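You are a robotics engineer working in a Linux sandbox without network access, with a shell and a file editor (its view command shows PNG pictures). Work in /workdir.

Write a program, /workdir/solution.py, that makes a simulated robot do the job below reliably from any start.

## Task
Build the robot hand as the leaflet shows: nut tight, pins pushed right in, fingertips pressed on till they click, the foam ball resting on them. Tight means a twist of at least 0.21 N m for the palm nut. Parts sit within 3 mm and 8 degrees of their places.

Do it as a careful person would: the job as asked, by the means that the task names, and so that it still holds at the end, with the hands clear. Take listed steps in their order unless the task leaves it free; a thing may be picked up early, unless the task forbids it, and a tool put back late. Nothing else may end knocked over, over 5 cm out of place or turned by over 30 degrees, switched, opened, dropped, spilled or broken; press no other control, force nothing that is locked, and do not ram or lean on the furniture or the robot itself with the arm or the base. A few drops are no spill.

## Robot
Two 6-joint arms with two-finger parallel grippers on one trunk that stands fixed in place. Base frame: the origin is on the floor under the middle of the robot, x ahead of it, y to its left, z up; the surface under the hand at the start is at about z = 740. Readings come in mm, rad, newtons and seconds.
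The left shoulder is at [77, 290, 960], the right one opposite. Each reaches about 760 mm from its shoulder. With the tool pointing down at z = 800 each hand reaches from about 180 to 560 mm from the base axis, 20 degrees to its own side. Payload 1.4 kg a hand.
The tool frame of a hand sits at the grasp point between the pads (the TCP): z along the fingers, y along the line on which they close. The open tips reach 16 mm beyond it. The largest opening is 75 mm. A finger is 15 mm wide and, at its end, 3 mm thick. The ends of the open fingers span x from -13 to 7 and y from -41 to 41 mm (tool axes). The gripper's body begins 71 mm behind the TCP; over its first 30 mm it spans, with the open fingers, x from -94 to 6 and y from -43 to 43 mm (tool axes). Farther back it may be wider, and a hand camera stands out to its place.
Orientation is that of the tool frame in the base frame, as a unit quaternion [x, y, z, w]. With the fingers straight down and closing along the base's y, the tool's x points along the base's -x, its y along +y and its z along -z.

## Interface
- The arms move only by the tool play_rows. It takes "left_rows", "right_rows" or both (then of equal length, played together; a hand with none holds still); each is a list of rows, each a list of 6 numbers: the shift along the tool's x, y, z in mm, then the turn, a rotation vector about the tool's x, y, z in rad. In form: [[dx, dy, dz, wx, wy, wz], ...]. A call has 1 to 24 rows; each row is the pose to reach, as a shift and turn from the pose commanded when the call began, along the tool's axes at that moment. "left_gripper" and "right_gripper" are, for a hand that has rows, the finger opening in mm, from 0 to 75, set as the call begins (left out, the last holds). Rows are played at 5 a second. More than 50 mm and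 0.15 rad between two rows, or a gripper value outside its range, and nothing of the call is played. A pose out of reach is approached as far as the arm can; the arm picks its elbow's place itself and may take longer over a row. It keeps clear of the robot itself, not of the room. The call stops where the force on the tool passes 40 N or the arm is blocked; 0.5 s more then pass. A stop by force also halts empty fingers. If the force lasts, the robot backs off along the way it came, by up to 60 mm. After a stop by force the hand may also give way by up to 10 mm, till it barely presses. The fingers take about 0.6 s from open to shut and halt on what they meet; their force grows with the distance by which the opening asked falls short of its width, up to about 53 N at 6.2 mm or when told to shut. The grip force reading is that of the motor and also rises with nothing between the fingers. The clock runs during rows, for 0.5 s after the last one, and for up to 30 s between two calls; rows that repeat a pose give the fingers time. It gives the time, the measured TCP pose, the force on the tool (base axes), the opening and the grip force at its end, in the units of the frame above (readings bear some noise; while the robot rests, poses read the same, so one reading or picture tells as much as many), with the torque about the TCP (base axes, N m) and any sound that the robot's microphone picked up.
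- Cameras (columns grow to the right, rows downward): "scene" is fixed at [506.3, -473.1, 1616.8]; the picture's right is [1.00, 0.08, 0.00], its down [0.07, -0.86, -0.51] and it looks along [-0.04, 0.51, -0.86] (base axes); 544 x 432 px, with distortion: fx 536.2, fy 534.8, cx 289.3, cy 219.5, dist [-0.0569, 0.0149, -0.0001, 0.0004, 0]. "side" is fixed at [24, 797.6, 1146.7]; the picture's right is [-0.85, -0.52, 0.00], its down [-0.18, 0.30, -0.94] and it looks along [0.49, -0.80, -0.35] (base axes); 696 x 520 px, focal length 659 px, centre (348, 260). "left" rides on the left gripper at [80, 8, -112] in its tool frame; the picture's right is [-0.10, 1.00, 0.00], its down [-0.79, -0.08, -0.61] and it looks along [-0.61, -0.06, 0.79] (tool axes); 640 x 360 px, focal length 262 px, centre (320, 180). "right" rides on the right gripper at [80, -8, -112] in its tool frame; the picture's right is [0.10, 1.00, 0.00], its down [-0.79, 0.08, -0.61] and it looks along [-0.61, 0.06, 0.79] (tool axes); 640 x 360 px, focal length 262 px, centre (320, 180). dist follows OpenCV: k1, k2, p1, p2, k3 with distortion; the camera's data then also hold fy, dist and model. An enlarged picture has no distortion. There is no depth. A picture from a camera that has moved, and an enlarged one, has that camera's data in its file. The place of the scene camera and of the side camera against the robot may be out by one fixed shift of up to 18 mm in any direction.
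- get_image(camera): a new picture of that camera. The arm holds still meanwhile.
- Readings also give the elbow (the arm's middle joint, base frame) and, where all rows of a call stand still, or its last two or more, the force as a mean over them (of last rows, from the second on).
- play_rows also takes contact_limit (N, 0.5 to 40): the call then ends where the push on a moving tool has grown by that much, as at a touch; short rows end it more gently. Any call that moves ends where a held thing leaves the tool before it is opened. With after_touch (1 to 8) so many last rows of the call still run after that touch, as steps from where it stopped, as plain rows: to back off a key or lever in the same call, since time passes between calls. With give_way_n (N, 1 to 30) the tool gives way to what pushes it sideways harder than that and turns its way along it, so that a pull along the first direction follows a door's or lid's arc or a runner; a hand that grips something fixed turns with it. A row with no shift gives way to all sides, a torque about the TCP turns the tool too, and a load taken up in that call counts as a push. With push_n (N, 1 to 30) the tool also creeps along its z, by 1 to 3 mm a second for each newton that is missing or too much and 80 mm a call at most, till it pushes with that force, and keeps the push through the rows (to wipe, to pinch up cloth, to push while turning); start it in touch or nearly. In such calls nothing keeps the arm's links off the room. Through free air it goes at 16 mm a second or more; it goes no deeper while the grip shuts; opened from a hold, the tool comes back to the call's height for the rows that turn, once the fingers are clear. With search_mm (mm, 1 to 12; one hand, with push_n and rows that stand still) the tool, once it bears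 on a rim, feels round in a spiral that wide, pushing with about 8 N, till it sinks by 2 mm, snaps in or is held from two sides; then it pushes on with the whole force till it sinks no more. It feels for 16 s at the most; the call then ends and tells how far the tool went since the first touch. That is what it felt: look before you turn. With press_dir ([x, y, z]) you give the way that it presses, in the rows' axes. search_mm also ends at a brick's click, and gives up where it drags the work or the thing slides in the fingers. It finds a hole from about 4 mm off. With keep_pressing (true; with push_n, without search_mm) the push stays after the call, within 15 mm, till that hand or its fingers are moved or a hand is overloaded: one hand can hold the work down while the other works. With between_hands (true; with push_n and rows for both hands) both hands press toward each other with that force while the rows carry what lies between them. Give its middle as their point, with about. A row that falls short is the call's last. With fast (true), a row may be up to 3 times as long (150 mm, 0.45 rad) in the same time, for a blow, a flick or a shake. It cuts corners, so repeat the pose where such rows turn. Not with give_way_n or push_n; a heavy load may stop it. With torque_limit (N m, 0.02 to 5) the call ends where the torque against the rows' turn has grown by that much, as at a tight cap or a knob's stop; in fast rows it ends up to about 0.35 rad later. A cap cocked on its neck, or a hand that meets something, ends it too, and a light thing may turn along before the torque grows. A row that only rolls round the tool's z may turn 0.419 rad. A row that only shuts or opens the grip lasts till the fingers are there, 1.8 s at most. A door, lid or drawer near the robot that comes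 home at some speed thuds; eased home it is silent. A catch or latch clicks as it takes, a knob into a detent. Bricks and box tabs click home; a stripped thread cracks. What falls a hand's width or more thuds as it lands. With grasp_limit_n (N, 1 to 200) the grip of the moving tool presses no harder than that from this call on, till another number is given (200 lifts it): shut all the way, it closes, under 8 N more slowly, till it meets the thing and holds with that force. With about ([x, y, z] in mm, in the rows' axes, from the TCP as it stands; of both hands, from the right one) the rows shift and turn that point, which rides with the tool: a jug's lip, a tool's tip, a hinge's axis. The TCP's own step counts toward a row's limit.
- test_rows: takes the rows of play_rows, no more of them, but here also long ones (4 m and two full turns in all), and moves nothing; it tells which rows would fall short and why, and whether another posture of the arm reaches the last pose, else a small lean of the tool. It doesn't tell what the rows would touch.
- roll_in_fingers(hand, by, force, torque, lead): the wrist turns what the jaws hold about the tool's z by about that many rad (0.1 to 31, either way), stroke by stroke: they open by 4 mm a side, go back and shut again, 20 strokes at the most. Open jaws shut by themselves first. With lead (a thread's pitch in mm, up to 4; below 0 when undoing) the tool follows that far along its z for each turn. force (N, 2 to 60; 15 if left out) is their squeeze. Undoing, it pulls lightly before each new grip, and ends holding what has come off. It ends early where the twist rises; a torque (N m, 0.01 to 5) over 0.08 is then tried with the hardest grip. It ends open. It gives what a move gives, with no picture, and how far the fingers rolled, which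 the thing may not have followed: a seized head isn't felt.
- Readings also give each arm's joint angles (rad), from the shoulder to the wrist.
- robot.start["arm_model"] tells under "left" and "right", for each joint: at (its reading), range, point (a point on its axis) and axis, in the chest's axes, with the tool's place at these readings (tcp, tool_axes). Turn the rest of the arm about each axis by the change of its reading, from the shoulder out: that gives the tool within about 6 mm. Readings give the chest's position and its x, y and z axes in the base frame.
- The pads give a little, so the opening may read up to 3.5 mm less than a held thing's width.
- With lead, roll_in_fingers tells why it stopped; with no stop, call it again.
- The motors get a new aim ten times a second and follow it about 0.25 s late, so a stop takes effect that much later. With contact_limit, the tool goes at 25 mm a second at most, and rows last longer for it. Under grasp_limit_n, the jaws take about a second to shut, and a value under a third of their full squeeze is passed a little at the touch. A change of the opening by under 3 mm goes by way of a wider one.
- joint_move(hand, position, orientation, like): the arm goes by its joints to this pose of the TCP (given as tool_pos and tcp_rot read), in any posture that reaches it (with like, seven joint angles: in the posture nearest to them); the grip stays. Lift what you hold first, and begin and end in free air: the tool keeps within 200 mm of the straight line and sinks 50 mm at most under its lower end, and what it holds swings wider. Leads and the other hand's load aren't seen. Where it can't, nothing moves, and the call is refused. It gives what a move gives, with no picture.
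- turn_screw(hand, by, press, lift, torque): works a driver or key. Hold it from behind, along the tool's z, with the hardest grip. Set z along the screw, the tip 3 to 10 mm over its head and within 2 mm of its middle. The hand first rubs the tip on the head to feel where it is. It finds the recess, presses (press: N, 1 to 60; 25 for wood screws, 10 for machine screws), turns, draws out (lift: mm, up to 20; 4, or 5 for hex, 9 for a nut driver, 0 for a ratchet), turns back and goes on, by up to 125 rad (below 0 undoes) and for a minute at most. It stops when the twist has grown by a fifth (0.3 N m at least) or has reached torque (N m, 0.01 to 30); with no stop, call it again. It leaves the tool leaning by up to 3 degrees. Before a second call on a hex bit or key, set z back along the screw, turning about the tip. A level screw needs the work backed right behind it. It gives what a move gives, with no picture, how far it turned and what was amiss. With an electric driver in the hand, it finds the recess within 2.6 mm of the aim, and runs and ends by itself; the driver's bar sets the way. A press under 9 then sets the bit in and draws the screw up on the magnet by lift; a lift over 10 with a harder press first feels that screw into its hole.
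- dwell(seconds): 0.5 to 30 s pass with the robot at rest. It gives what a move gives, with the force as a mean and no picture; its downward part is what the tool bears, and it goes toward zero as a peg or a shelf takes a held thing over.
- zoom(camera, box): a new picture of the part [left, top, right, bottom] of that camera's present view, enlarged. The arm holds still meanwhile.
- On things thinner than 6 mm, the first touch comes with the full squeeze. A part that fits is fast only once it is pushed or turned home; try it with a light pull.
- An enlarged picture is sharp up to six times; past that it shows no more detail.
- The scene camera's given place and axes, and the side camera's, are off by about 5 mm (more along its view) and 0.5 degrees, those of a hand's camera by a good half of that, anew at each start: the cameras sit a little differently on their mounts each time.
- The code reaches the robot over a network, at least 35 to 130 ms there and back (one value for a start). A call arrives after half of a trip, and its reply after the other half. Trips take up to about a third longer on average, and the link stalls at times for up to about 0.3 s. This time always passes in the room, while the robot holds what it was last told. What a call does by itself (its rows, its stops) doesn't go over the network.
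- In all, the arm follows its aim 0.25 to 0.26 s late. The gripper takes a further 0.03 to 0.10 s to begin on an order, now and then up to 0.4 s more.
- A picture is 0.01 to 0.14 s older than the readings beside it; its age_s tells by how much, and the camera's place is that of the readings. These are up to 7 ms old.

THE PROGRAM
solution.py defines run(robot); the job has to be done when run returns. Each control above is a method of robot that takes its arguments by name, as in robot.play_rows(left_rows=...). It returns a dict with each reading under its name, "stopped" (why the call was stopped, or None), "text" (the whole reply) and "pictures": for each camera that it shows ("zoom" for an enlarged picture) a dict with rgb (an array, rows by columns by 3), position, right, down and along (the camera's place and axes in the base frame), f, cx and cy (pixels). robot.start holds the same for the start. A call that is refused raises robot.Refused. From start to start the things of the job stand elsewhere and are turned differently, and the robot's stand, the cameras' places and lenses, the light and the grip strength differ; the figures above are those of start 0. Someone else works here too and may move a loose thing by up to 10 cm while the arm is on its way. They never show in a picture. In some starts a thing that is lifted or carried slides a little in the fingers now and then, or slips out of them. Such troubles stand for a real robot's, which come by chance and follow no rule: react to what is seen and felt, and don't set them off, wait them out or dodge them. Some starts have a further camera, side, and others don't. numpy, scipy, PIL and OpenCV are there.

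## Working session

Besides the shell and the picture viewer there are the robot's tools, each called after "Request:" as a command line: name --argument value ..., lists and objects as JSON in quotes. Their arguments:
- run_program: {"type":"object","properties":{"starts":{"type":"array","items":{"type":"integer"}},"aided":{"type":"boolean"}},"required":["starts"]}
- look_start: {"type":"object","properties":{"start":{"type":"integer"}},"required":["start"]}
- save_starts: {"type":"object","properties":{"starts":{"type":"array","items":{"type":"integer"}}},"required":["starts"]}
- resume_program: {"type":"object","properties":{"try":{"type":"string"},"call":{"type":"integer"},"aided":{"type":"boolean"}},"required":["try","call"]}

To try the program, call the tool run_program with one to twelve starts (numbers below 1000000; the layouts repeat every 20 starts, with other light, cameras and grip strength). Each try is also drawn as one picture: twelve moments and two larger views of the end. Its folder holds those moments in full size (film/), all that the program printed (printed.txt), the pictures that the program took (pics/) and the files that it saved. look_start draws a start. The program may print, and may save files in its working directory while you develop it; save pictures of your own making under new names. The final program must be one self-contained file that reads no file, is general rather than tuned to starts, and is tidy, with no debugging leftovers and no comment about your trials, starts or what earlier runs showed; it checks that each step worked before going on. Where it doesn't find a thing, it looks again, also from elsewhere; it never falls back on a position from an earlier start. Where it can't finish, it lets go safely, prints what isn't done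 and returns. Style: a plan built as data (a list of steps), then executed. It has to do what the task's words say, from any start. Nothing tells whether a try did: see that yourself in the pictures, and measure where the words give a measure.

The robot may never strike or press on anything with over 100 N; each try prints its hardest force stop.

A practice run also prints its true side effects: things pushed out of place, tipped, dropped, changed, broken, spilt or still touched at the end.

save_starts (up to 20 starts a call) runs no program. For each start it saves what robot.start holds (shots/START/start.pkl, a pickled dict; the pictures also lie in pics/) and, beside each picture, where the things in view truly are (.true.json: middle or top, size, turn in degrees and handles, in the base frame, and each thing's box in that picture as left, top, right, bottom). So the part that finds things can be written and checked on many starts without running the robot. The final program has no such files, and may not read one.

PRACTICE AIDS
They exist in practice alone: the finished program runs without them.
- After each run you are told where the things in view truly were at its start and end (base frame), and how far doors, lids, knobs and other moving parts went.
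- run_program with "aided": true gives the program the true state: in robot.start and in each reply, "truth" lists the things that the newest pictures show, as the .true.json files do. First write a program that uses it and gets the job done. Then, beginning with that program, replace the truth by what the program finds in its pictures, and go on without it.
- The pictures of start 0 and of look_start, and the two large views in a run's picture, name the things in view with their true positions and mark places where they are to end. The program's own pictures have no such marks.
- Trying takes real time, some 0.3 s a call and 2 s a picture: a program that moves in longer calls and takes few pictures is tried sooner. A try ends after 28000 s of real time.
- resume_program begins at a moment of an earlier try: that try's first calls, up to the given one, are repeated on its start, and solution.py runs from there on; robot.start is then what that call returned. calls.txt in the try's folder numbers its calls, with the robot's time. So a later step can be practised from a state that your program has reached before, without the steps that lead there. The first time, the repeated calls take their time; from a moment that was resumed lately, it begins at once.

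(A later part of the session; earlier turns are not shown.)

```bash
cd /workdir && cat src/d_fit.py src/e_arm.py src/f_find.py
```

```text
# ---------------------------------------------------------------- fitting models to pictures

TINTS = ((GREEN, 0, 0), (LIGHT, 0.2, 0.11), (BLUE, -0.03, 0.42), (RED, 0.8, 0.07), (ORANGE, 0.78, -0.35),
         (ORANGE, 0.85, -0.6), (BRASS, 0.25, -0.4), (BRASS, 0.42, -0.55), (WOOD, 0.45, -0.1))


class View:
    """A picture without distortion and the pose of its camera (x right, y down, z ahead)."""

    def __init__(self, picture, T=None):
        rgb = np.ascontiguousarray(picture["rgb"], np.uint8)
        self.f, self.centre = picture["f"], np.array([picture["cx"], picture["cy"]]) - 0.5
        if picture.get("dist") is not None:
            lens = np.array([[self.f, 0, self.centre[0]], [0, self.f, self.centre[1]], [0, 0, 1]])
            given = lens.copy()
            given[1, 1] = picture.get("fy", self.f)
            rgb = cv2.undistort(rgb, given, np.asarray(picture["dist"], float), None, lens)
        self.rgb, self.size = rgb, np.array(rgb.shape[1::-1])
        self.T = camera_pose(picture) if T is None else T
        logs = cv2.GaussianBlur(np.sqrt(rgb.astype(np.float32) + 8), (0, 0), 0.7)
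        self.tones = logs @ np.float32([[0.33, 0.9, -0.4], [0.33, -0.9, -0.4], [0.33, 0, 0.8]])
        self.heed = np.ones(rgb.shape[:2], np.float32)

    @cached_property
    def colours(self):
        """The name of each pixel's colour, with the table's green as the measure of the light."""
        logs = np.log(cv2.GaussianBlur(self.rgb.astype(np.float32), (0, 0), 1) + 6)
        shades = logs @ np.float32([[1, 0, 0.33], [-1, -1, 0.33], [0, 1, 0.33]])
        greenness = -(shades[..., 0] + shades[..., 1]) * (shades[..., 0] - shades[..., 1] < 0.5)
        shades -= np.median(shades[greenness >= np.percentile(greenness, 93) - 0.13], axis=0)
        nearest = np.argmin([((shades[..., :2] - np.float32(t[1:])) ** 2).sum(2) for t in TINTS], axis=0)
        names = np.uint8([t[0] for t in TINTS])[nearest]
        return np.where((names == LIGHT) & (shades[..., 2] < -0.3), np.uint8(DARK), names)

    def crop(self, centre, radius):
        """The part of the view round a point."""
        half = 1.3 * radius * self.scale(centre)
        middle = np.clip(self.project(centre), 0, self.size)
        low, high = np.int32(np.clip([middle - half, middle + half], 0, self.size))
        part = copy(self)
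        for layer in ("rgb", "tones", "heed", "colours"):
            setattr(part, layer, getattr(self, layer)[low[1]:high[1], low[0]:high[0]])
        part.centre, part.size = self.centre - low, high - low
        return part

    def only(self, mask):
        """The view with no heed for edges that do not border on a mask."""
        view = copy(self)
        view.heed = cv2.dilate(np.float32(mask), np.ones((7, 7)))
        return view

    def project(self, points):
        local = carry(inv(self.T), points)
        return self.centre + self.f * local[..., :2] / np.maximum(local[..., 2:], 1)

    def holds(self, pixels, border=2):
        return ((pixels > border) & (pixels < self.size - 1 - border)).all(-1)

    def scale(self, point):
        """Pixels to the millimetre at a point."""
        return self.f / max(carry(inv(self.T), point)[2], 1)

    def on_level(self, pixels, z):
        """Where the rays of these pixels meet a level plane."""
        flat = (np.asarray(pixels, float) - self.centre) / self.f
        rays = flat @ self.T[:3, :2].T + self.T[:3, 2]
        return self.T[:3, 3] + rays * (z - self.T[2, 3]) / np.minimum(rays[..., 2:], -1e-3)


def camera_pose(picture):
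    axes = np.c_[picture["right"], picture["down"], picture["along"]]
    return pose(Rotation.from_matrix(axes).as_matrix(), picture["position"])


def mosaic(robot, camera, count):
    """A camera's whole picture, count times as fine, pieced together from enlarged ones."""
    whole = robot.start["pictures"][camera]
    height, width = whole["rgb"].shape[:2]
    lens = {key: count * whole[key] for key in ("f", "cx", "cy")}
    rgb = np.zeros((count * height, count * width, 3), np.uint8)
    size = np.array([width, height]) * 1.06 / count
    for cell in np.ndindex(count, count):
        corner = ((width, height) - size) * cell / (count - 1)
        tile = robot.zoom(camera=camera, box=[int(v) for v in (*corner, *(corner + size))])["pictures"]["zoom"]
        k = lens["f"] / tile["f"]
        u, v = (lens[key] - 0.5 - k * (tile[key] - 0.5) for key in ("cx", "cy"))
        cv2.warpAffine(np.uint8(tile["rgb"]), np.array([[k, 0, u], [0, k, v]]), rgb.shape[1::-1], rgb,
                       borderMode=cv2.BORDER_TRANSPARENT)
    return {**tile, **lens, "rgb": rgb}


def sample(image, pixels):
    return cv2.remap(image, np.float32(pixels), None, cv2.INTER_LINEAR, borderMode=cv2.BORDER_REPLICATE)


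class Trace:
    """The edges of a shape that a view should show, and the steps of colour found across them."""

    def __init__(self, view, shape, T, screens=(), most=420):
        eye = view.T[:3, 3]
        own_eye = carry(inv(T), eye)
        points, tangents, curves = shape.outline(own_eye)
        keep = np.flatnonzero(view.holds(view.project(carry(T, points))))
        stride = max(len(keep) / (1.7 * most), 1.5 / view.scale(T[:3, 3]), 1)
        keep = keep[(np.arange(int(len(keep) / stride)) * stride).astype(int)]
        for screen in screens:
            keep = keep[~screen.hides(carry(T, points[keep]), eye, 0.3)]
        keep = keep[~shape.hides(points[keep], own_eye)]
        self.view, self.stride, self.points, self.curves = view, stride, points[keep], curves[keep]
        self.pixels = view.project(carry(T, self.points))
        along = unit(view.project(carry(T, self.points + 0.1 * tangents[keep])) - self.pixels)
        self.normals = along[:, ::-1] * (1, -1)
        self.steps = self.strengths = None

    def seek(self, reach):
        """Finds the few strongest steps of colour within reach (pixels) across each edge point."""
        offsets = np.arange(-int(reach) - 2, int(reach) + 3)
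        lines = self.pixels[:, None] + offsets[:, None] * self.normals[:, None]
        along = self.normals[:, None, ::-1] * (1.3, -1.3)
        tones = sum(sample(self.view.tones, lines + k * along) for k in (-1, 0, 1)) / 3
        slope = np.linalg.norm(tones[:, 2:] - tones[:, :-2], axis=2)
        before, here, after = slope[:, :-2], slope[:, 1:-1], slope[:, 2:]
        peaks = np.where((here > before) & (here >= after), here, 0) * sample(self.view.heed, lines[:, 2:-2])
        places = offsets[2:-2] + 0.5 * (after - before) / np.maximum(2 * here - before - after, 1e-6)
        best = np.argsort(-peaks, axis=1)[:, :4]
        peaks = np.take_along_axis(peaks, best, 1)
        self.steps = np.where(peaks > 0, np.take_along_axis(places, best, 1), 0)
        self.strengths = peaks ** 2 / (peaks ** 2 + 0.5 ** 2) * np.sqrt(peaks / np.maximum(peaks[:, :1], 1e-6))

    def misses(self, T, blur):
        """How far each edge point lies from its likeliest step (pixels), and the trust in that."""
        moved = ((self.view.project(carry(T, self.points)) - self.pixels) * self.normals).sum(1)
        apart = self.steps - moved[:, None]
        trust = self.strengths * np.exp(-0.5 * (apart / blur) ** 2)
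        sharp = trust ** 2 + 1e-30
        return (apart * sharp).sum(1) / sharp.sum(1), trust.max(1)

    def agreement(self, T):
        """The share of the edges that is found, all directions counting alike, and their length as seen (mm)."""
        scale = self.view.scale(T[:3, 3])
        apart = cdist(self.pixels, self.pixels) / (self.stride * scale)
        lengths = 1.77 * self.stride / np.exp(-apart ** 2).sum(1)
        spans = self.normals.T @ (self.normals * lengths[:, None]) + 5 * np.eye(2)
        weights = (self.normals @ np.linalg.inv(spans) * self.normals).sum(1) * lengths
        return np.average(self.misses(T, max(1.0, 0.3 * scale))[1], weights=weights), lengths.sum()

    def slopes(self, T):
        """How the edge points move across their edges with a shift and turn along the shape's axes."""
        M = inv(self.view.T) @ T
        local = carry(M, self.points)
        across = np.c_[self.normals, -(self.normals * local[:, :2]).sum(1) / local[:, 2]]
        across = (across * self.view.f / local[:, 2:]) @ M[:3, :3]
        return np.c_[across, np.cross(self.points, across)]

    def equations(self, T, blur):
        """Normal equations for the pose. Each curve may lie a little off as a whole, as chamfers do."""
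        miss, trust = self.misses(T, blur)
        rows = np.c_[self.slopes(T), miss]
        weights = trust / (0.6 * blur) ** 2
        system = rows.T @ (rows * weights[:, None])
        member = (self.curves == np.unique(self.curves)[:, None]) * weights
        sums, bias = member @ rows, 0.1 * self.view.scale(T[:3, 3]) + 0.1
        system -= sums.T @ (sums / (member.sum(1) + bias ** -2)[:, None])
        return system[:6, :6], system[:6, 6]


@dataclass
class Fit:
    T: np.ndarray
    doubt: np.ndarray
    score: float = 0.0
    length: float = 0.0

    @property
    def merit(self):
        return (self.score - 0.25) * np.sqrt(self.length)


def doubt(T, frame, shifts, turns):
    """The covariance of a pose that is known within these mm and degrees along a frame's axes."""
    M = inv(T) @ frame
    R = M[:3, :3]
    spans = np.block([[R, np.cross(M[:3, 3], R.T).T], [np.zeros((3, 3)), R]])
    spans = spans * np.r_[np.ones(3) * shifts, np.ones(3) * turns * DEG]
    return spans @ spans.T


def refine(view, shape, prior, screens=(), start=None, reach=2.5):
    """Draws a pose on to the edges in a view, from up to reach mm away."""
    T, weight = prior.T if start is None else start, np.linalg.inv(prior.doubt)
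    for share in (1, 0.45, 0.2):
        trace = Trace(view, shape, T, screens)
        if len(trace.points) < 9:
            return Fit(prior.T, prior.doubt)
        span = max(3.0, share * reach * view.scale(T[:3, 3]))
        trace.seek(1.3 * span)
        for narrowing in (0.7, 0.6, 0.5, 0.4, 0.33):
            system, pull = trace.equations(T, narrowing * span)
            T = T @ from_row(np.linalg.solve(weight + system, pull + weight @ to_row(inv(T) @ prior.T)))
    return Fit(T, np.linalg.inv(weight + system), *trace.agreement(T))


def slide(view, shape, guesses, screens=(), reach=20.0, grain=1.0, level=False):
    """Slides each guessed pose across the picture to where its edges match best; the best comes first."""
    middle = shape.points().mean(0)
    centre = carry(guesses[0], middle)
    shrink = min(1.0, 1 / (grain * view.scale(centre)))
    span = max(2, round(reach * view.scale(centre) * shrink))
    tones = cv2.resize(view.tones, None, fx=shrink, fy=shrink, interpolation=cv2.INTER_AREA)
    dx, dy = (cv2.Sobel(tones, cv2.CV_32F, *order, scale=0.25) for order in ((1, 0), (0, 1)))
    xx, xy, yy = ((a * b) @ np.ones(3, np.float32) for a, b in ((dx, dx), (dx, dy), (dy, dy)))
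    maps, heed = [], cv2.resize(view.heed, xx.shape[::-1], interpolation=cv2.INTER_AREA)
    for angle in np.arange(8) * np.pi / 8:
        c, s = float(np.cos(angle)), float(np.sin(angle))
        share = (c * c * xx + 2 * c * s * xy + s * s * yy) / (xx + yy + 0.6)
        maps.append(np.pad(cv2.GaussianBlur(heed * share * share, (0, 0), 0.6), span + 1, constant_values=0.1))
    found = []
    for T in guesses:
        trace = Trace(view, shape, T, screens, most=220)
        if len(trace.points) < 12:
            continue
        bins = np.round(heading(trace.normals.T) * 8 / np.pi).astype(int) % 8
        cells = np.round((trace.pixels + 0.5) * shrink - 0.5).astype(int)
        votes = sum(maps[b][v + 1:v + 2 * span + 2, u + 1:u + 2 * span + 2] for b, (u, v) in zip(bins, cells))
        v, u = np.unravel_index(votes.argmax(), votes.shape)
        move, here = np.array([u - span, v - span]) / shrink, carry(T, middle)
        there = (view.on_level(view.project(here) + move, here[2]) if level
                 else here + view.T[:3, :2] @ move / view.scale(here))
        found.append((votes.max() / len(bins), shift(*(there - here)) @ T))
    return [T for _, T in sorted(found, key=lambda pair: -pair[0])]


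# ---------------------------------------------------------------- one arm and its camera

NO_LOAD = np.zeros(6)


class Setback(Exception):
    """Something went wrong that a fresh attempt may put right."""


class Astray(Setback):
    """A part is not where it should be."""

    def __init__(self, text, part):
        super().__init__(text)
        self.part = part


def wrench(force=(0, 0, 0), torque=(0, 0, 0)):
    return np.r_[force, torque].astype(float)


def zoom_box(picture, T, centre, radius):
    """The part of a camera's picture that shows a ball of this radius."""
    height, width = picture["rgb"].shape[:2]
    x, y, depth = carry(inv(T), centre)
    scale = picture["f"] / max(depth, 30)
    half = np.array([width / height, 1]) * np.clip(radius * scale, height / 12, height / 2)
    middle = np.clip([picture["cx"] + x * scale, picture["cy"] + y * scale], half, (width, height) - half)
    return [int(round(value)) for value in (*(middle - half), *(middle + half))]


class Arm:
    """Moves in true poses. The errors are the joints' zeros, their sag, and the shift and tilt of the foot."""
    SPRINGS = np.array([80, 80, 80, 10, 10, 10.0])
    USUAL = np.r_[np.zeros(6), 0, 0.015, 0.01, 0.07, 0.05, 0, np.zeros(6)]
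    SCATTER = np.r_[np.full(6, 0.06), 0, 0.02, 0.02, 0.04, 0.04, 0, 10, 10, 5, 0.012, 0.012, 0]

    def __init__(self, robot, side):
        self.robot, self.side, self.lens = robot, side, robot.start["pictures"][side]
        self.chain = Chain(robot.start["arm_model"][side], np.array(robot.start["chest position"]))
        self.errors, self.sightings, self.earlier = self.USUAL, [], []
        self.note(robot.start)
        self.sent, self.goal, self.lead = self.read, self.T, np.zeros(6)
        self.stalk, self.mounts = np.array([80, 7.85 * np.sign(self.chain.foot[1]), -111.6]), []
        self.camera = pose((inv(self.read) @ camera_pose(self.lens))[:3, :3], self.stalk)
        self.held, self.grip, self.origin, self.load, self.neighbour = None, None, None, NO_LOAD, np.zeros((0, 4))
        self.retreat, self.clear, self.halted, self.swaying, self.heard = None, 75.0, False, False, ""

    def note(self, reply):
        self.reply = reply
        self.read = pose(Rotation.from_quat(reply[f"{self.side}_tcp_rot"]).as_matrix(), reply[f"{self.side}_tool_pos"])
        self.width = reply[f"{self.side}_grip_width"]

    @property
    def q(self):
        q = self.chain.inverse(self.read)
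        return np.array(self.reply[f"{self.side}_joint angles"])[Chain.USED] if np.isnan(q).any() else q

    @property
    def T(self):
        return self.true(self.q)

    def _footing(self, errors):
        return shift(*self.chain.points[0]) @ from_row(errors[12:]) @ shift(*-self.chain.points[0])

    def _levers(self, q):
        return -self.chain.jacobian(q, (-44, 0, -110))[2]

    def true(self, q):
        """Where the tool is when the joints read q."""
        return self._footing(self.errors) @ self.chain.forward(q + self.errors[:6] + self.errors[6:12] * self._levers(q))

    def rough_joints(self, poses):
        return self.chain.inverse(inv(self._footing(self.errors)) @ poses) - self.errors[:6]

    def slack(self, poses):
        return self.chain.slack(self.rough_joints(poses))

    def joints(self, T):
        """What the joints read when the tool is at T."""
        q = self.rough_joints(T)
        if np.isnan(q).any():
            raise Setback(f"out of the {self.side} arm's reach")
        return q - self.errors[6:12] * self._levers(q)

    def learn(self, T):
        """Takes in that the tool truly is at T now. Sightings from an earlier place may lie a little off together."""
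        self.sightings.append((self.q, self._levers(self.q), inv(T)))

        def misses(shares):
            errors = self.USUAL + shares[:18] * self.SCATTER
            footing = self._footing(errors)
            places = (self.sightings, footing), (self.earlier, standing(*shares[18:] * (12, 12, 0.02), 0) @ footing)
            rows = [to_row(back @ foot @ self.chain.forward(q + errors[:6] + errors[6:12] * levers))
                    for sightings, foot in places for q, levers, back in sightings]
            return np.r_[np.ravel(rows / np.repeat([0.5, 0.0025], 3)), shares]

        self.errors = self.USUAL + least_squares(misses, np.zeros(21), method="lm").x[:18] * self.SCATTER
        self.goal = self.true(self.chain.inverse(self.sent) - self.lead)

    def play(self, path, opening=None, **options):
        """Plays a path of joint angles. Any stop but one on torque is a setback."""
        poses, last = [], self.sent
        for q in path:
            T = self.chain.forward(q)
            count = int(max(np.divide(gap(last, T), (48, 0.145)))) + 1
            poses += [blend(last, T, (k + 1) / count) for k in range(count)]
            last = T
        if opening is not None:
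            options[f"{self.side}_gripper"] = float(np.clip(opening, 0, 75))
        for chunk in np.array_split(poses or [self.sent], max(1, -(-len(poses) // 24))):
            rows = [to_row(inv(self.sent) @ T).tolist() for T in chunk]
            self.note(self.robot.play_rows(**{f"{self.side}_rows": rows}, **options))
            self.sent, self.heard = chunk[-1], self.heard + str(self.reply.get("heard", ""))
            if self.reply["stopped"] or "out of reach" in self.reply["text"]:
                self.goal, self.lead, self.load = self.T, np.zeros(6), self.burden()
                self.sent, self.halted = self.chain.forward(self.q + self.strain(self.q, self.load)), True
                if "torque_limit" not in options:
                    raise Setback(f"the {self.side} arm {self.reply['stopped'] or 'fell short'}")
                return

    def set_jaws(self, opening, squeeze=200.0):
        self.play([], opening, grasp_limit_n=squeeze)

    def burden(self):
        return wrench(EZ * self.held.kind.weight) if self.held else NO_LOAD

    def strain(self, q, load):
        """How far the soft joints have to be led to bear a force and torque at the TCP."""
        return self.chain.jacobian(q).T @ load / self.SPRINGS if load.any() else 0.0

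    def follow(self, poses, load=None, **options):
        """Goes through true poses, a row each, while the load that the tool bears changes to load."""
        loads = np.linspace(self.load, self.load if load is None else load, len(poses) + 1)[1:]
        path = [q + self.lead + self.strain(q, part) for q, part in zip(map(self.joints, poses), loads)]
        self.goal, self.load = poses[-1], loads[-1]
        self.play(path, **options)

    def glide(self, T, step=12.0, rows=1, **options):
        """Goes in a straight line, at most step mm a row."""
        count = max(rows, int(max(np.divide(gap(self.goal, T), (step, step / 120)))) + 1)
        self.follow([blend(self.goal, T, (k + 1) / count) for k in range(count)], **options)

    def settle(self, T, within=1.0, step=12.0):
        """Goes to T and leads the joints against their friction till the readings agree."""
        if T is not self.goal:
            self.glide(T, step)
        for _ in range(3):
            if gap(self.T, T)[0] < within:
                break
            self.lead = np.clip(self.lead + 0.7 * (self.joints(T) - self.q), -0.03, 0.03)
            self.follow([T])

    def back_off(self):
        """Leaves close quarters for the pose of retreat; with no part held, eases off and opens first."""
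        if self.retreat is not None:
            if not self.held:
                self.lead = np.zeros(6)
                self.follow([self.T] * 3, NO_LOAD)
                self.set_jaws(self.clear)
            retreat, self.retreat = self.retreat, None
            self.glide(retreat, load=self.burden())

    def sweep(self, path):
        """Travels along a path of joint angles."""
        self.lead, self.goal, self.swaying = np.zeros(6), self.true(path[-1]), True
        self.play([q + self.strain(q, self.load) for q in path])
        if self.halted and not self.held:
            self.halted = False
            if max(np.divide(gap(self.sent, self.read), (6, 0.03))) > 1:
                self.sent = self.read
                self.play(path[-1:])

    def calm(self):
        """Stands still till the soft arm has stopped swaying."""
        for _ in range(3 * self.swaying):
            before, self.swaying = self.read, False
            self.play([])
            if gap(before, self.read)[0] < 2:
                break

    def look(self, centre=None, radius=None):
        """A view from the hand, enlarged round a point if one is given."""
        self.calm()
        if centre is None:
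            picture = self.robot.get_image(camera=self.side)["pictures"][self.side]
        else:
            box = zoom_box(self.lens, self.T @ self.camera, centre, radius)
            picture = self.robot.zoom(camera=self.side, box=box)["pictures"]["zoom"]
        self.note(self.reply)
        given = camera_pose(picture)
        self.mounts.append(np.r_[given[:3, 3] - carry(self.read, self.stalk), to_row(inv(self.read) @ given)[3:]])
        offset, twist = np.split(np.median(self.mounts, axis=0), 2)
        self.read = shift(*-offset) @ given @ turn(-twist) @ shift(*-self.stalk)
        return View(picture, self.T @ self.camera)

    def find_camera(self):
        """Measures how the camera sits on the gripper from the jaws' outlines."""
        fit = Fit(EYE, doubt(EYE, self.camera, 2.5, 0.2))
        for opening in (75, 45, 15):
            self.set_jaws(opening)
            view, shape = self.look(self.T[:3, 3], 32), jaws(self.width)
            view.T = self.camera
            start = fit.T if fit.length else slide(view, shape, [EYE], reach=8)[0]
            fit = refine(view, shape, fit, start=start)
        self.camera = inv(fit.T) @ self.camera


# ---------------------------------------------------------------- finding parts anywhere in a picture

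CELL = 3.0
GRID = np.moveaxis(np.mgrid[140:950:CELL, -600:750:CELL], 0, -1)


def shadow(view, shape, T=EYE, swell=0.0):
    """The pixels that a shape covers, with a rim of swell mm."""
    mask = np.zeros(view.rgb.shape[:2], np.uint8)
    for _, points in shape.solids:
        hull = cv2.convexHull(np.int32(np.clip(view.project(carry(T, points)), -2e4, 2e4).round()))
        cv2.fillConvexPoly(mask, hull, 1)
        if swell:
            cv2.polylines(mask, [hull], True, 1, int(np.clip(2 * swell * view.scale(carry(T, points[0])), 1, 99)))
    return mask > 0


def from_above(view, mask, z):
    """A mask of pixels as it falls on the cells of a level plane."""
    pixels = view.project(np.dstack([GRID, np.full(GRID.shape[:2], z)]))
    return sample(np.float32(mask), pixels) * view.holds(pixels)


def spots(view, kind, z, area, count=12):
    """The places on a level where patches of a part's colours and size stand out from the table."""
    inner = from_above(view, np.isin(view.colours, list(kind.colours)), z)
    outer = from_above(view, np.isin(view.colours, (GREEN, WOOD, KNOWN)), z)
    size = min(kind.radius, 1.3 * np.sqrt(len(kind.skin))) / CELL
    strength = area * cv2.GaussianBlur(inner, (0, 0), 0.45 * size) * cv2.GaussianBlur(outer, (0, 0), 1.3 * size) ** 2
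    for _ in range(count):
        cell = np.unravel_index(strength.argmax(), strength.shape)
        if strength[cell] < 0.02:
            return
        yield np.r_[GRID[cell], z]
        strength[np.linalg.norm(GRID - GRID[cell], axis=2) < size * CELL] = 0


def likeness(view, kind, T):
    """How well the colours in and round a part's outline agree with this pose."""
    body, seen = shadow(view, kind.shape, T), view.colours != KNOWN
    for cover in holders(kind, T):
        seen &= ~shadow(view, cover)
    inside, rim = view.colours[body & seen], view.colours[shadow(view, kind.shape, T, 6) & ~body & seen]
    if len(inside) <= 0.3 * body.sum() or not len(rim) or not view.holds(view.project(carry(T, kind.middle))):
        return 0.0
    coloured = min(1, *(np.mean(inside == colour) / least for colour, least in kind.colours.items() if least))
    filled = min(1, np.mean(inside != GREEN) / (1 - kind.gloss))
    return coloured * filled ** 2 * np.sqrt(1 - np.isin(rim, list(kind.colours)).mean())


def holders(kind, T):
    """The rack's holder, for a finger that stands in one."""
    return [Shape().add(HOLDER, T)] if kind is FINGER and T[2, 2] > 0.9 and T[2, 3] < TABLE + 20 else []


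def find(view, kind, rests, area, screens=(), height=2.0):
    """The best match on an area of the table for a part that rests in one of these ways."""
    best = Fit(EYE, None)
    for rest in rests:
        for place in spots(view, kind, TABLE + carry(rest.T, kind.middle)[2], area):
            near = view.crop(place, 1.5 * kind.radius + 8)
            grain = max(0.5 + kind.radius / 60, 0.8 / view.scale(place))
            poses = slide(near, kind.shape, kind.resting(rest, place, 8 * DEG), screens, 5 + 0.5 * kind.radius, grain, True)
            ranks = [likeness(near, kind, T) * 0.985 ** k for k, T in enumerate(poses)]
            for T in (poses[k] for k in np.argsort(ranks)[:-4:-1] if ranks[k] > max(0.25, best.score)):
                prior = Fit(T, doubt(T, shift(*place), (10, 10, height), (height / 3, height / 3, 10)))
                fit = refine(near, kind.shape, prior, [*screens, *holders(kind, T)], reach=3 * grain)
                fit.score *= likeness(near, kind, fit.T)
                best = max(best, fit, key=lambda f: f.score)
    return best
```

```bash
cd /workdir && cat src/g_reach.py src/h_bench.py
```

```text
# ---------------------------------------------------------------- reach, room and routes

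FAR = 30.0
BOARD = np.array([80, 0, -15])


def room(arm, shape, T, cloud):
    """The free space, up to FAR, between a cloud of balls and the arm with this shape at its tool."""
    cloud = np.vstack([cloud, arm.neighbour])
    local, points = carry(inv(T), cloud[:, :3]), shape.points()
    pad = FAR + cloud[:, 3:]
    near = ((local > points.min(0) - pad) & (local < points.max(0) + pad)).all(1)
    free = (shape.distance(local[near]) - cloud[near, 3] - 4 * (local[near, 2] < -60)).min() if near.any() else FAR
    links = arm.chain.links(arm.rough_joints(T))
    read = links[-1] @ arm.chain.tool
    elbow, knuckle, hinge = (carry(T @ inv(read) @ links[j], arm.chain.points[j]) for j in (2, 3, 4))
    motor, high = hinge + 0.75 * (hinge - carry(T, arm.chain.wrist)), cloud[cloud[:, 2] > TABLE + 70]
    for bone in (elbow - knuckle, motor - knuckle):
        along = np.clip((high[:, :3] - knuckle) @ bone / (bone @ bone), 0, 1)
        free = min(free, (np.linalg.norm(high[:, :3] - knuckle - np.outer(along, bone), axis=1) - high[:, 3]).min() - 48)
    above = carry(T, points[points[:, 2] < -40])[:, 2].min() - TABLE
    before = (carry(read, points) - arm.chain.points[0] - BOARD)[:, ::2].max(1).min() - 20
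    return min(FAR, free, above, before)


@dataclass
class Hold:
    """An arm that has a part, at one of its like poses, in a grasp."""
    arm: Arm
    grasp: Grasp
    T: np.ndarray
    opening: float
    hover: float
    cost: float


def efforts(ways, poses, out):
    """How awkward each (arm, grasp) is with a part at each pose, coming and going along out."""
    table = []
    for arm, grasp in ways:
        tools = poses @ grasp.tool
        q = arm.rough_joints(tools)
        above = (tools[..., 2, :3] @ WRIST.points().T).min(-1) + tools[..., 2, 3] > TABLE + 2
        tools[..., :3, 3] += out
        slack = np.minimum(arm.chain.slack(q), arm.slack(tools))
        bend = ((q - (arm.chain.low + arm.chain.high) / 2)[..., 4:] ** 2) @ (0.2, 0.03)
        square = np.abs((tools[..., :3, 1] * unit(out)).sum(-1)) < 0.2
        cost = grasp.cost / 2 + 8 * np.maximum(0.25 - slack, 0) ** 2 + bend
        table.append(np.where((square | grasp.skew) & above & (slack > 0.05), cost, np.inf))
    return np.array(table)


class Site:
    """The holds on a part at any of some poses, for each (arm, grasp)."""

    def __init__(self, ways, poses, out, cloud):
        self.ways, self.poses, self.out, self.cloud = ways, poses, out, cloud
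        self.efforts, self.known = efforts(ways, poses, out), {}

    def best(self, way):
        """The best hold of a way that leaves room, or None."""
        if way not in self.known:
            self.known[way] = None
            for k in np.argsort(self.efforts[way])[:48]:
                if self.efforts[way, k] < self.cost(way):
                    self._try(way, k)
        return self.known[way]

    def cost(self, way):
        return self.best(way).cost if self.best(way) else np.inf

    def choice(self):
        return self.best(min(range(len(self.ways)), key=self.cost))

    def _try(self, way, k):
        arm, grasp = self.ways[way]
        for play, penalty in ((20, 0), (9, 0.15)):
            shape, free = gripper(grasp.width + play).add(jaws(grasp.width)), FAR
            for share, rise, sway in ((0, 0, 0), (1, 0, 6), (0.25, 0, 0), (0.55, 0, 0), (1, 35, 6), (1, 80, 6)):
                if free > 1:
                    T = shift(*self.out * share + EZ * rise) @ self.poses[k] @ grasp.tool
                    free = min(free, room(arm, shape, T, self.cloud) - sway)
            cost = self.efforts[way, k] + penalty + 0.03 * max(7 - free, 0) ** 2
            if free > 1 and cost < self.cost(way):
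                self.known[way] = Hold(arm, grasp, self.poses[k], grasp.width + play, self.out[2], cost)
            if free > 5:
                break


def transfer(source, target):
    """The least cost of taking a part from one site to another in one grasp, and the two holds."""
    bounds = source.efforts.min(1) + target.efforts.min(1)
    found = np.inf, None, None
    for way in np.argsort(bounds):
        if bounds[way] < found[0] and source.best(way) and source.cost(way) + target.cost(way) < found[0]:
            found = source.cost(way) + target.cost(way), source.best(way), target.best(way)
    return found


def toll(poses, *ends):
    """The cost of carrying a part between each pose and the ends."""
    return sum(0.001 * np.linalg.norm((poses - T)[..., :2, 3], axis=-1) for T in ends)


def relay(source, target, stops):
    """The like for a way over one of the stops, where the grasp or the arm changes; gives the first leg."""
    between = efforts(source.ways, stops, source.out).min(2)
    bounds = sum((between.T + [site.cost(way) for way in range(len(site.ways))]).min(1) for site in (source, target))
    ends = source.poses[0], target.poses[0]
    tolls = toll(stops[:, 0], *ends) - toll(*ends)
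    found, bounds = (np.inf, None, None), bounds + tolls
    for tries, k in enumerate(np.argsort(bounds)[:300]):
        if bounds[k] + 0.02 * tries >= found[0]:
            break
        stop = Site(source.ways, stops[k], source.out, source.cloud)
        first, take, leave = transfer(source, stop)
        found = min(found, (first + transfer(stop, target)[0] + tolls[k], take, leave), key=lambda leg: leg[0])
    return found


def paced(arm, stops, step):
    """Rows of joint angles through the stops, gentle at both ends."""
    fine = np.vstack([np.linspace(a, b, 8, endpoint=False) for a, b in zip(stops, stops[1:])] + [stops[-1]])
    poses = [arm.chain.forward(q) for q in fine]
    marks = np.cumsum([0] + [max(np.divide(gap(a, b), (step, 0.14))) + 1e-6 for a, b in zip(poses, poses[1:])])
    speeds = np.r_[0.4, 0.8, np.ones(max(0, int(marks[-1] - 1.5))), 0.8, 0.4, 0.1]
    wanted = np.cumsum(speeds) / speeds.sum() * marks[-1]
    return np.array([np.interp(wanted, marks, angles) for angles in fine.T]).T


def route(arm, goal, shape, cloud):
    """A path of joint angles to goal that keeps clear: straight, or higher and nearer to the arm's foot.

    A held part is kept low over the table for as long as there is room.
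    """
    ends = [arm.goal, goal]
    end_room = [room(arm, shape, T, cloud) for T in ends]

    def raised(T, rise, draw):
        inward = np.r_[unit(arm.chain.foot - T[:2, 3]), 0]
        moved = shift(*inward * min(draw, max(np.linalg.norm(arm.chain.foot - T[:2, 3]) - 250, 0)) + EZ * rise) @ T
        leaning = spun(moved, moved[:3, 3], np.cross(EZ, inward), range(0, 70, 4))
        return next((M for M in leaning if arm.slack(M) > min(0, arm.slack(T) - 0.01)), T)

    def shortfall(T):
        wanted = min(20, *(free - 1.5 + 0.1 * gap(T, end)[0] for free, end in zip(end_room, ends)))
        return max(0.0, wanted - room(arm, shape, T, cloud)) / max(wanted, 6)

    def ways():
        back, top = (ends[0] - goal)[:3, 3], max(T[2, 3] for T in ends)
        for rise, short in product((0, 30), (100, 150)):
            if arm.held and back[2] + rise < -30 and np.linalg.norm(back[:2]) > short:
                beside = shift(*unit(back[:2]) * short) @ goal
                yield raised(ends[0], rise, 0), raised(beside, back[2] + rise, 0), raised(beside, rise, 0)
        for rise, draw in sorted(product((0, 40, 80, 130, 190), (0, -60, 70, 150)), key=lambda d: np.abs(d).sum()):
            sides = [[raised(T, share * (top + rise - T[2, 3]), drawn) for share, drawn in ((0.7, 0), (1, draw))] for T in ends]
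            yield *sides[0], *sides[1][::-1]

    tried = []
    for between in ways():
        if arm.slack(np.array(between)).min() < min(0, arm.slack(np.array(ends)).min() - 0.01):
            continue
        stops = [arm.joints(T) for T in (ends[0], *between, goal)]
        lack = max(shortfall(arm.true(q)) for q in paced(arm, stops, 18.0))
        tried.append((lack, stops))
        if lack == 0:
            break
    lack, stops = min(tried, key=lambda pair: pair[0])
    if lack > 0.9:
        raise Setback(f"no clear way for the {arm.side} arm")
    return paced(arm, stops, 10.0 if lack > 0.3 else arm.held.kind.pace if arm.held else 36.0)


# ---------------------------------------------------------------- what lies on the table

GOOD, FOUND = 0.45, 0.33


@dataclass(eq=False)
class Part:
    kind: Kind
    T: np.ndarray
    built: bool = False

    @property
    def centre(self):
        return carry(self.T, self.kind.middle)

    @property
    def rest(self):
        return self.kind.rest(self.T)

    @property
    def rolls(self):
        return self.kind.fold > 3 and abs(self.T[2, 2]) < 0.5


def joined(parts):
    """One shape of several parts, in the frame of the first."""
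    shape = Shape()
    for part in parts:
        shape.add(part.kind.shape, inv(parts[0].T) @ part.T)
    return shape


def balls(centres, radius):
    return np.c_[centres, np.full(len(centres), float(radius))]


def inland(mask):
    """How far each cell lies inside a mask."""
    return CELL * cv2.distanceTransform(np.uint8(mask), cv2.DIST_L2, 5)


def enclosed(mask):
    cells = np.uint8(mask)
    return cv2.fillConvexPoly(cells, cv2.convexHull(cv2.findNonZero(cells)), 1) > 0 if mask.any() else mask


def largest(mask):
    labels = cv2.connectedComponents(np.uint8(mask))[1]
    return mask & (labels == np.bincount(labels[mask], minlength=1).argmax())


class Bench:
    """Keeps the places of the parts, of the free table and of the things round them."""

    def __init__(self, arms):
        self.parts, self.margin = [], np.zeros(GRID.shape[:2])
        feet = np.array([arm.chain.points[0] for arm in arms])
        self.area = np.linalg.norm(GRID[:, :, None] - feet[:, :2], axis=3).min(2) < 830
        self.board = feet.mean(0) + BOARD
        board = self.board + corners((-80, -30), np.arange(-380, 381, 20), (-30, -85))
        self.fixtures = np.vstack([balls(board, 30), *(balls(feet + EZ * rise, 56) for rise in (10, 60, 110))])

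    def sort(self, kind, built=False):
        return [p for p in self.parts if p.kind is kind and p.built == built]

    def missing(self, kind):
        return kind.count - sum(p.kind is kind for p in self.parts)

    @property
    def base(self):
        return self.sort(BASE, built=True)[0]

    @property
    def built(self):
        return [p for p in self.parts if p.built]

    @property
    def body(self):
        """The wrist base and the parts that sit on it without play."""
        return [p for kind in (BASE, MOTOR, PLATE, NUT, PIN) for p in self.sort(kind, built=True)]

    def extent(self):
        """The middle and the radius of what is built."""
        top = joined([self.base, *self.built]).points()[:, 2].max()
        return carry(self.base.T, EZ * 0.45 * top), np.hypot(55, 0.45 * top)

    def move(self, part, T):
        """Gives a part a new pose; what is built together moves together."""
        change = from_row(to_row(T @ inv(part.T)))
        for other in self.built if part.built else [part]:
            other.T = change @ other.T

    def cloud(self, *without):
        skins = [balls(carry(p.T, p.kind.skin), 0 if p.built else 2) for p in self.parts if p not in without]
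        return np.vstack([self.fixtures, *skins])

    def screens(self, view, centre, radius, *without):
        """The shapes of the parts that may stand before a ball of this radius."""
        sight = unit(view.T[:3, 3] - centre)
        found = []
        for part in self.parts:
            apart = part.centre - centre - max((part.centre - centre) @ sight, 0) * sight
            if np.linalg.norm(apart) < radius + part.kind.radius:
                found += holders(part.kind, part.T)
                if part not in without:
                    found.append(Shape().add(part.kind.shape, part.T, 1.5 if part.kind is FINGER and part.built else 0))
        return found

    def measure(self, arm, view, parts, prior, reach=2.5, guesses=None):
        """Fits some parts as one body to a view from a hand; gives the pose of the first."""
        if parts[0].kind is FINGER:
            view = view.only((view.colours == BLUE) | shadow(view, TIP.shape, prior.T @ PEG @ shift(z=-5)))
        shape = joined(parts)
        points = carry(prior.T, shape.points())
        radius = np.linalg.norm(points - points.mean(0), axis=1).max()
        screens = [*self.screens(view, points.mean(0), radius, *parts), Shape().add(jaws(arm.width), arm.T)]
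        fits = [refine(view, shape, prior, screens)]
        if reach > 2.5:
            grain = 0.5 + radius / 100
            starts = slide(view, shape, guesses or [prior.T], screens, reach, grain, level=parts[0] is not arm.held)
            fits += [refine(view, shape, prior, screens, start, 3 * grain) for start in starts[:2 + len(starts) // 8]]
        return max(fits, key=lambda fit: fit.merit - 0.05 * gap(fit.T, prior.T)[0])

    def discover(self, view, kinds, tumbled=False):
        """Looks all over a view for the parts that are missing; tells whether all are found."""
        for part in self.parts:
            view.colours[shadow(view, part.kind.shape, part.T, 3)] = KNOWN
        for kind in kinds:
            while self.missing(kind):
                screens = [Shape().add(p.kind.shape, p.T) for p in self.parts if p.kind.radius > 24]
                fit = find(view, kind, kind.rests if tumbled else kind.rests[:1], self.area, screens)
                if fit.score < FOUND:
                    break
                view.colours[shadow(view, kind.shape, fit.T, 1)] = KNOWN
                part = Part(kind, fit.T, kind is BASE)
                if all(np.linalg.norm(p.centre - part.centre) > 15 for p in self.sort(kind)):
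                    self.parts.append(part)
        return not any(map(self.missing, kinds))

    def rediscover(self, view):
        """Looks all over a view for what is built."""
        whole = replace(BASE, shape=joined([self.base, *(p for p in self.built if p.kind is not BASE)]), fold=1, gloss=0.25)
        fit = find(view, whole, whole.rests, self.area)
        if fit.score > FOUND:
            self.move(self.base, fit.T)
        return fit.score > FOUND

    def chart(self, view):
        """Maps the free table, the leaflet that leans back on it and the yellow bin."""
        for part in self.parts:
            view.colours[shadow(view, part.kind.shape, part.T, 4)] = DARK if part.kind in (FINGER, BALL) else GREEN

        def patches(colour, size):
            cells = np.uint8(from_above(view, view.colours == colour, TABLE) > 0.5)
            cells = cv2.morphologyEx(cells, cv2.MORPH_CLOSE, np.ones((size, size)))
            return cv2.morphologyEx(cells, cv2.MORPH_OPEN, np.ones((size + 4, size + 4))) > 0

        free = largest(patches(GREEN, 3))
        covered = (inland(enclosed(free)) > 15) & ~free & (np.linalg.norm(GRID, axis=2) > 520)
        leaflet = largest(patches(LIGHT, 9) & covered) * np.minimum(1.9 * inland(~free), 340)
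        columns = np.dstack([GRID, np.maximum(leaflet, patches(BRASS, 9) * 130)])[::4, ::4].reshape(-1, 3)
        stacks = [(x, y, TABLE + z) for x, y, high in columns for z in np.arange(high, max(high - 50, 0), -14)]
        self.fixtures = np.vstack([self.fixtures, balls(np.reshape(stacks, (-1, 3)), 7)])
        self.margin, self.area = inland(free), self.area & (free | ~enclosed(leaflet > 0))

    def free_places(self, radius, cloud):
        """Places on the table with this much room round them."""
        places = GRID[::7, ::7][self.margin[::7, ::7] > radius]
        return places[(cdist(places, cloud[::3, :2]) - cloud[::3, 3]).min(1) > radius]
```

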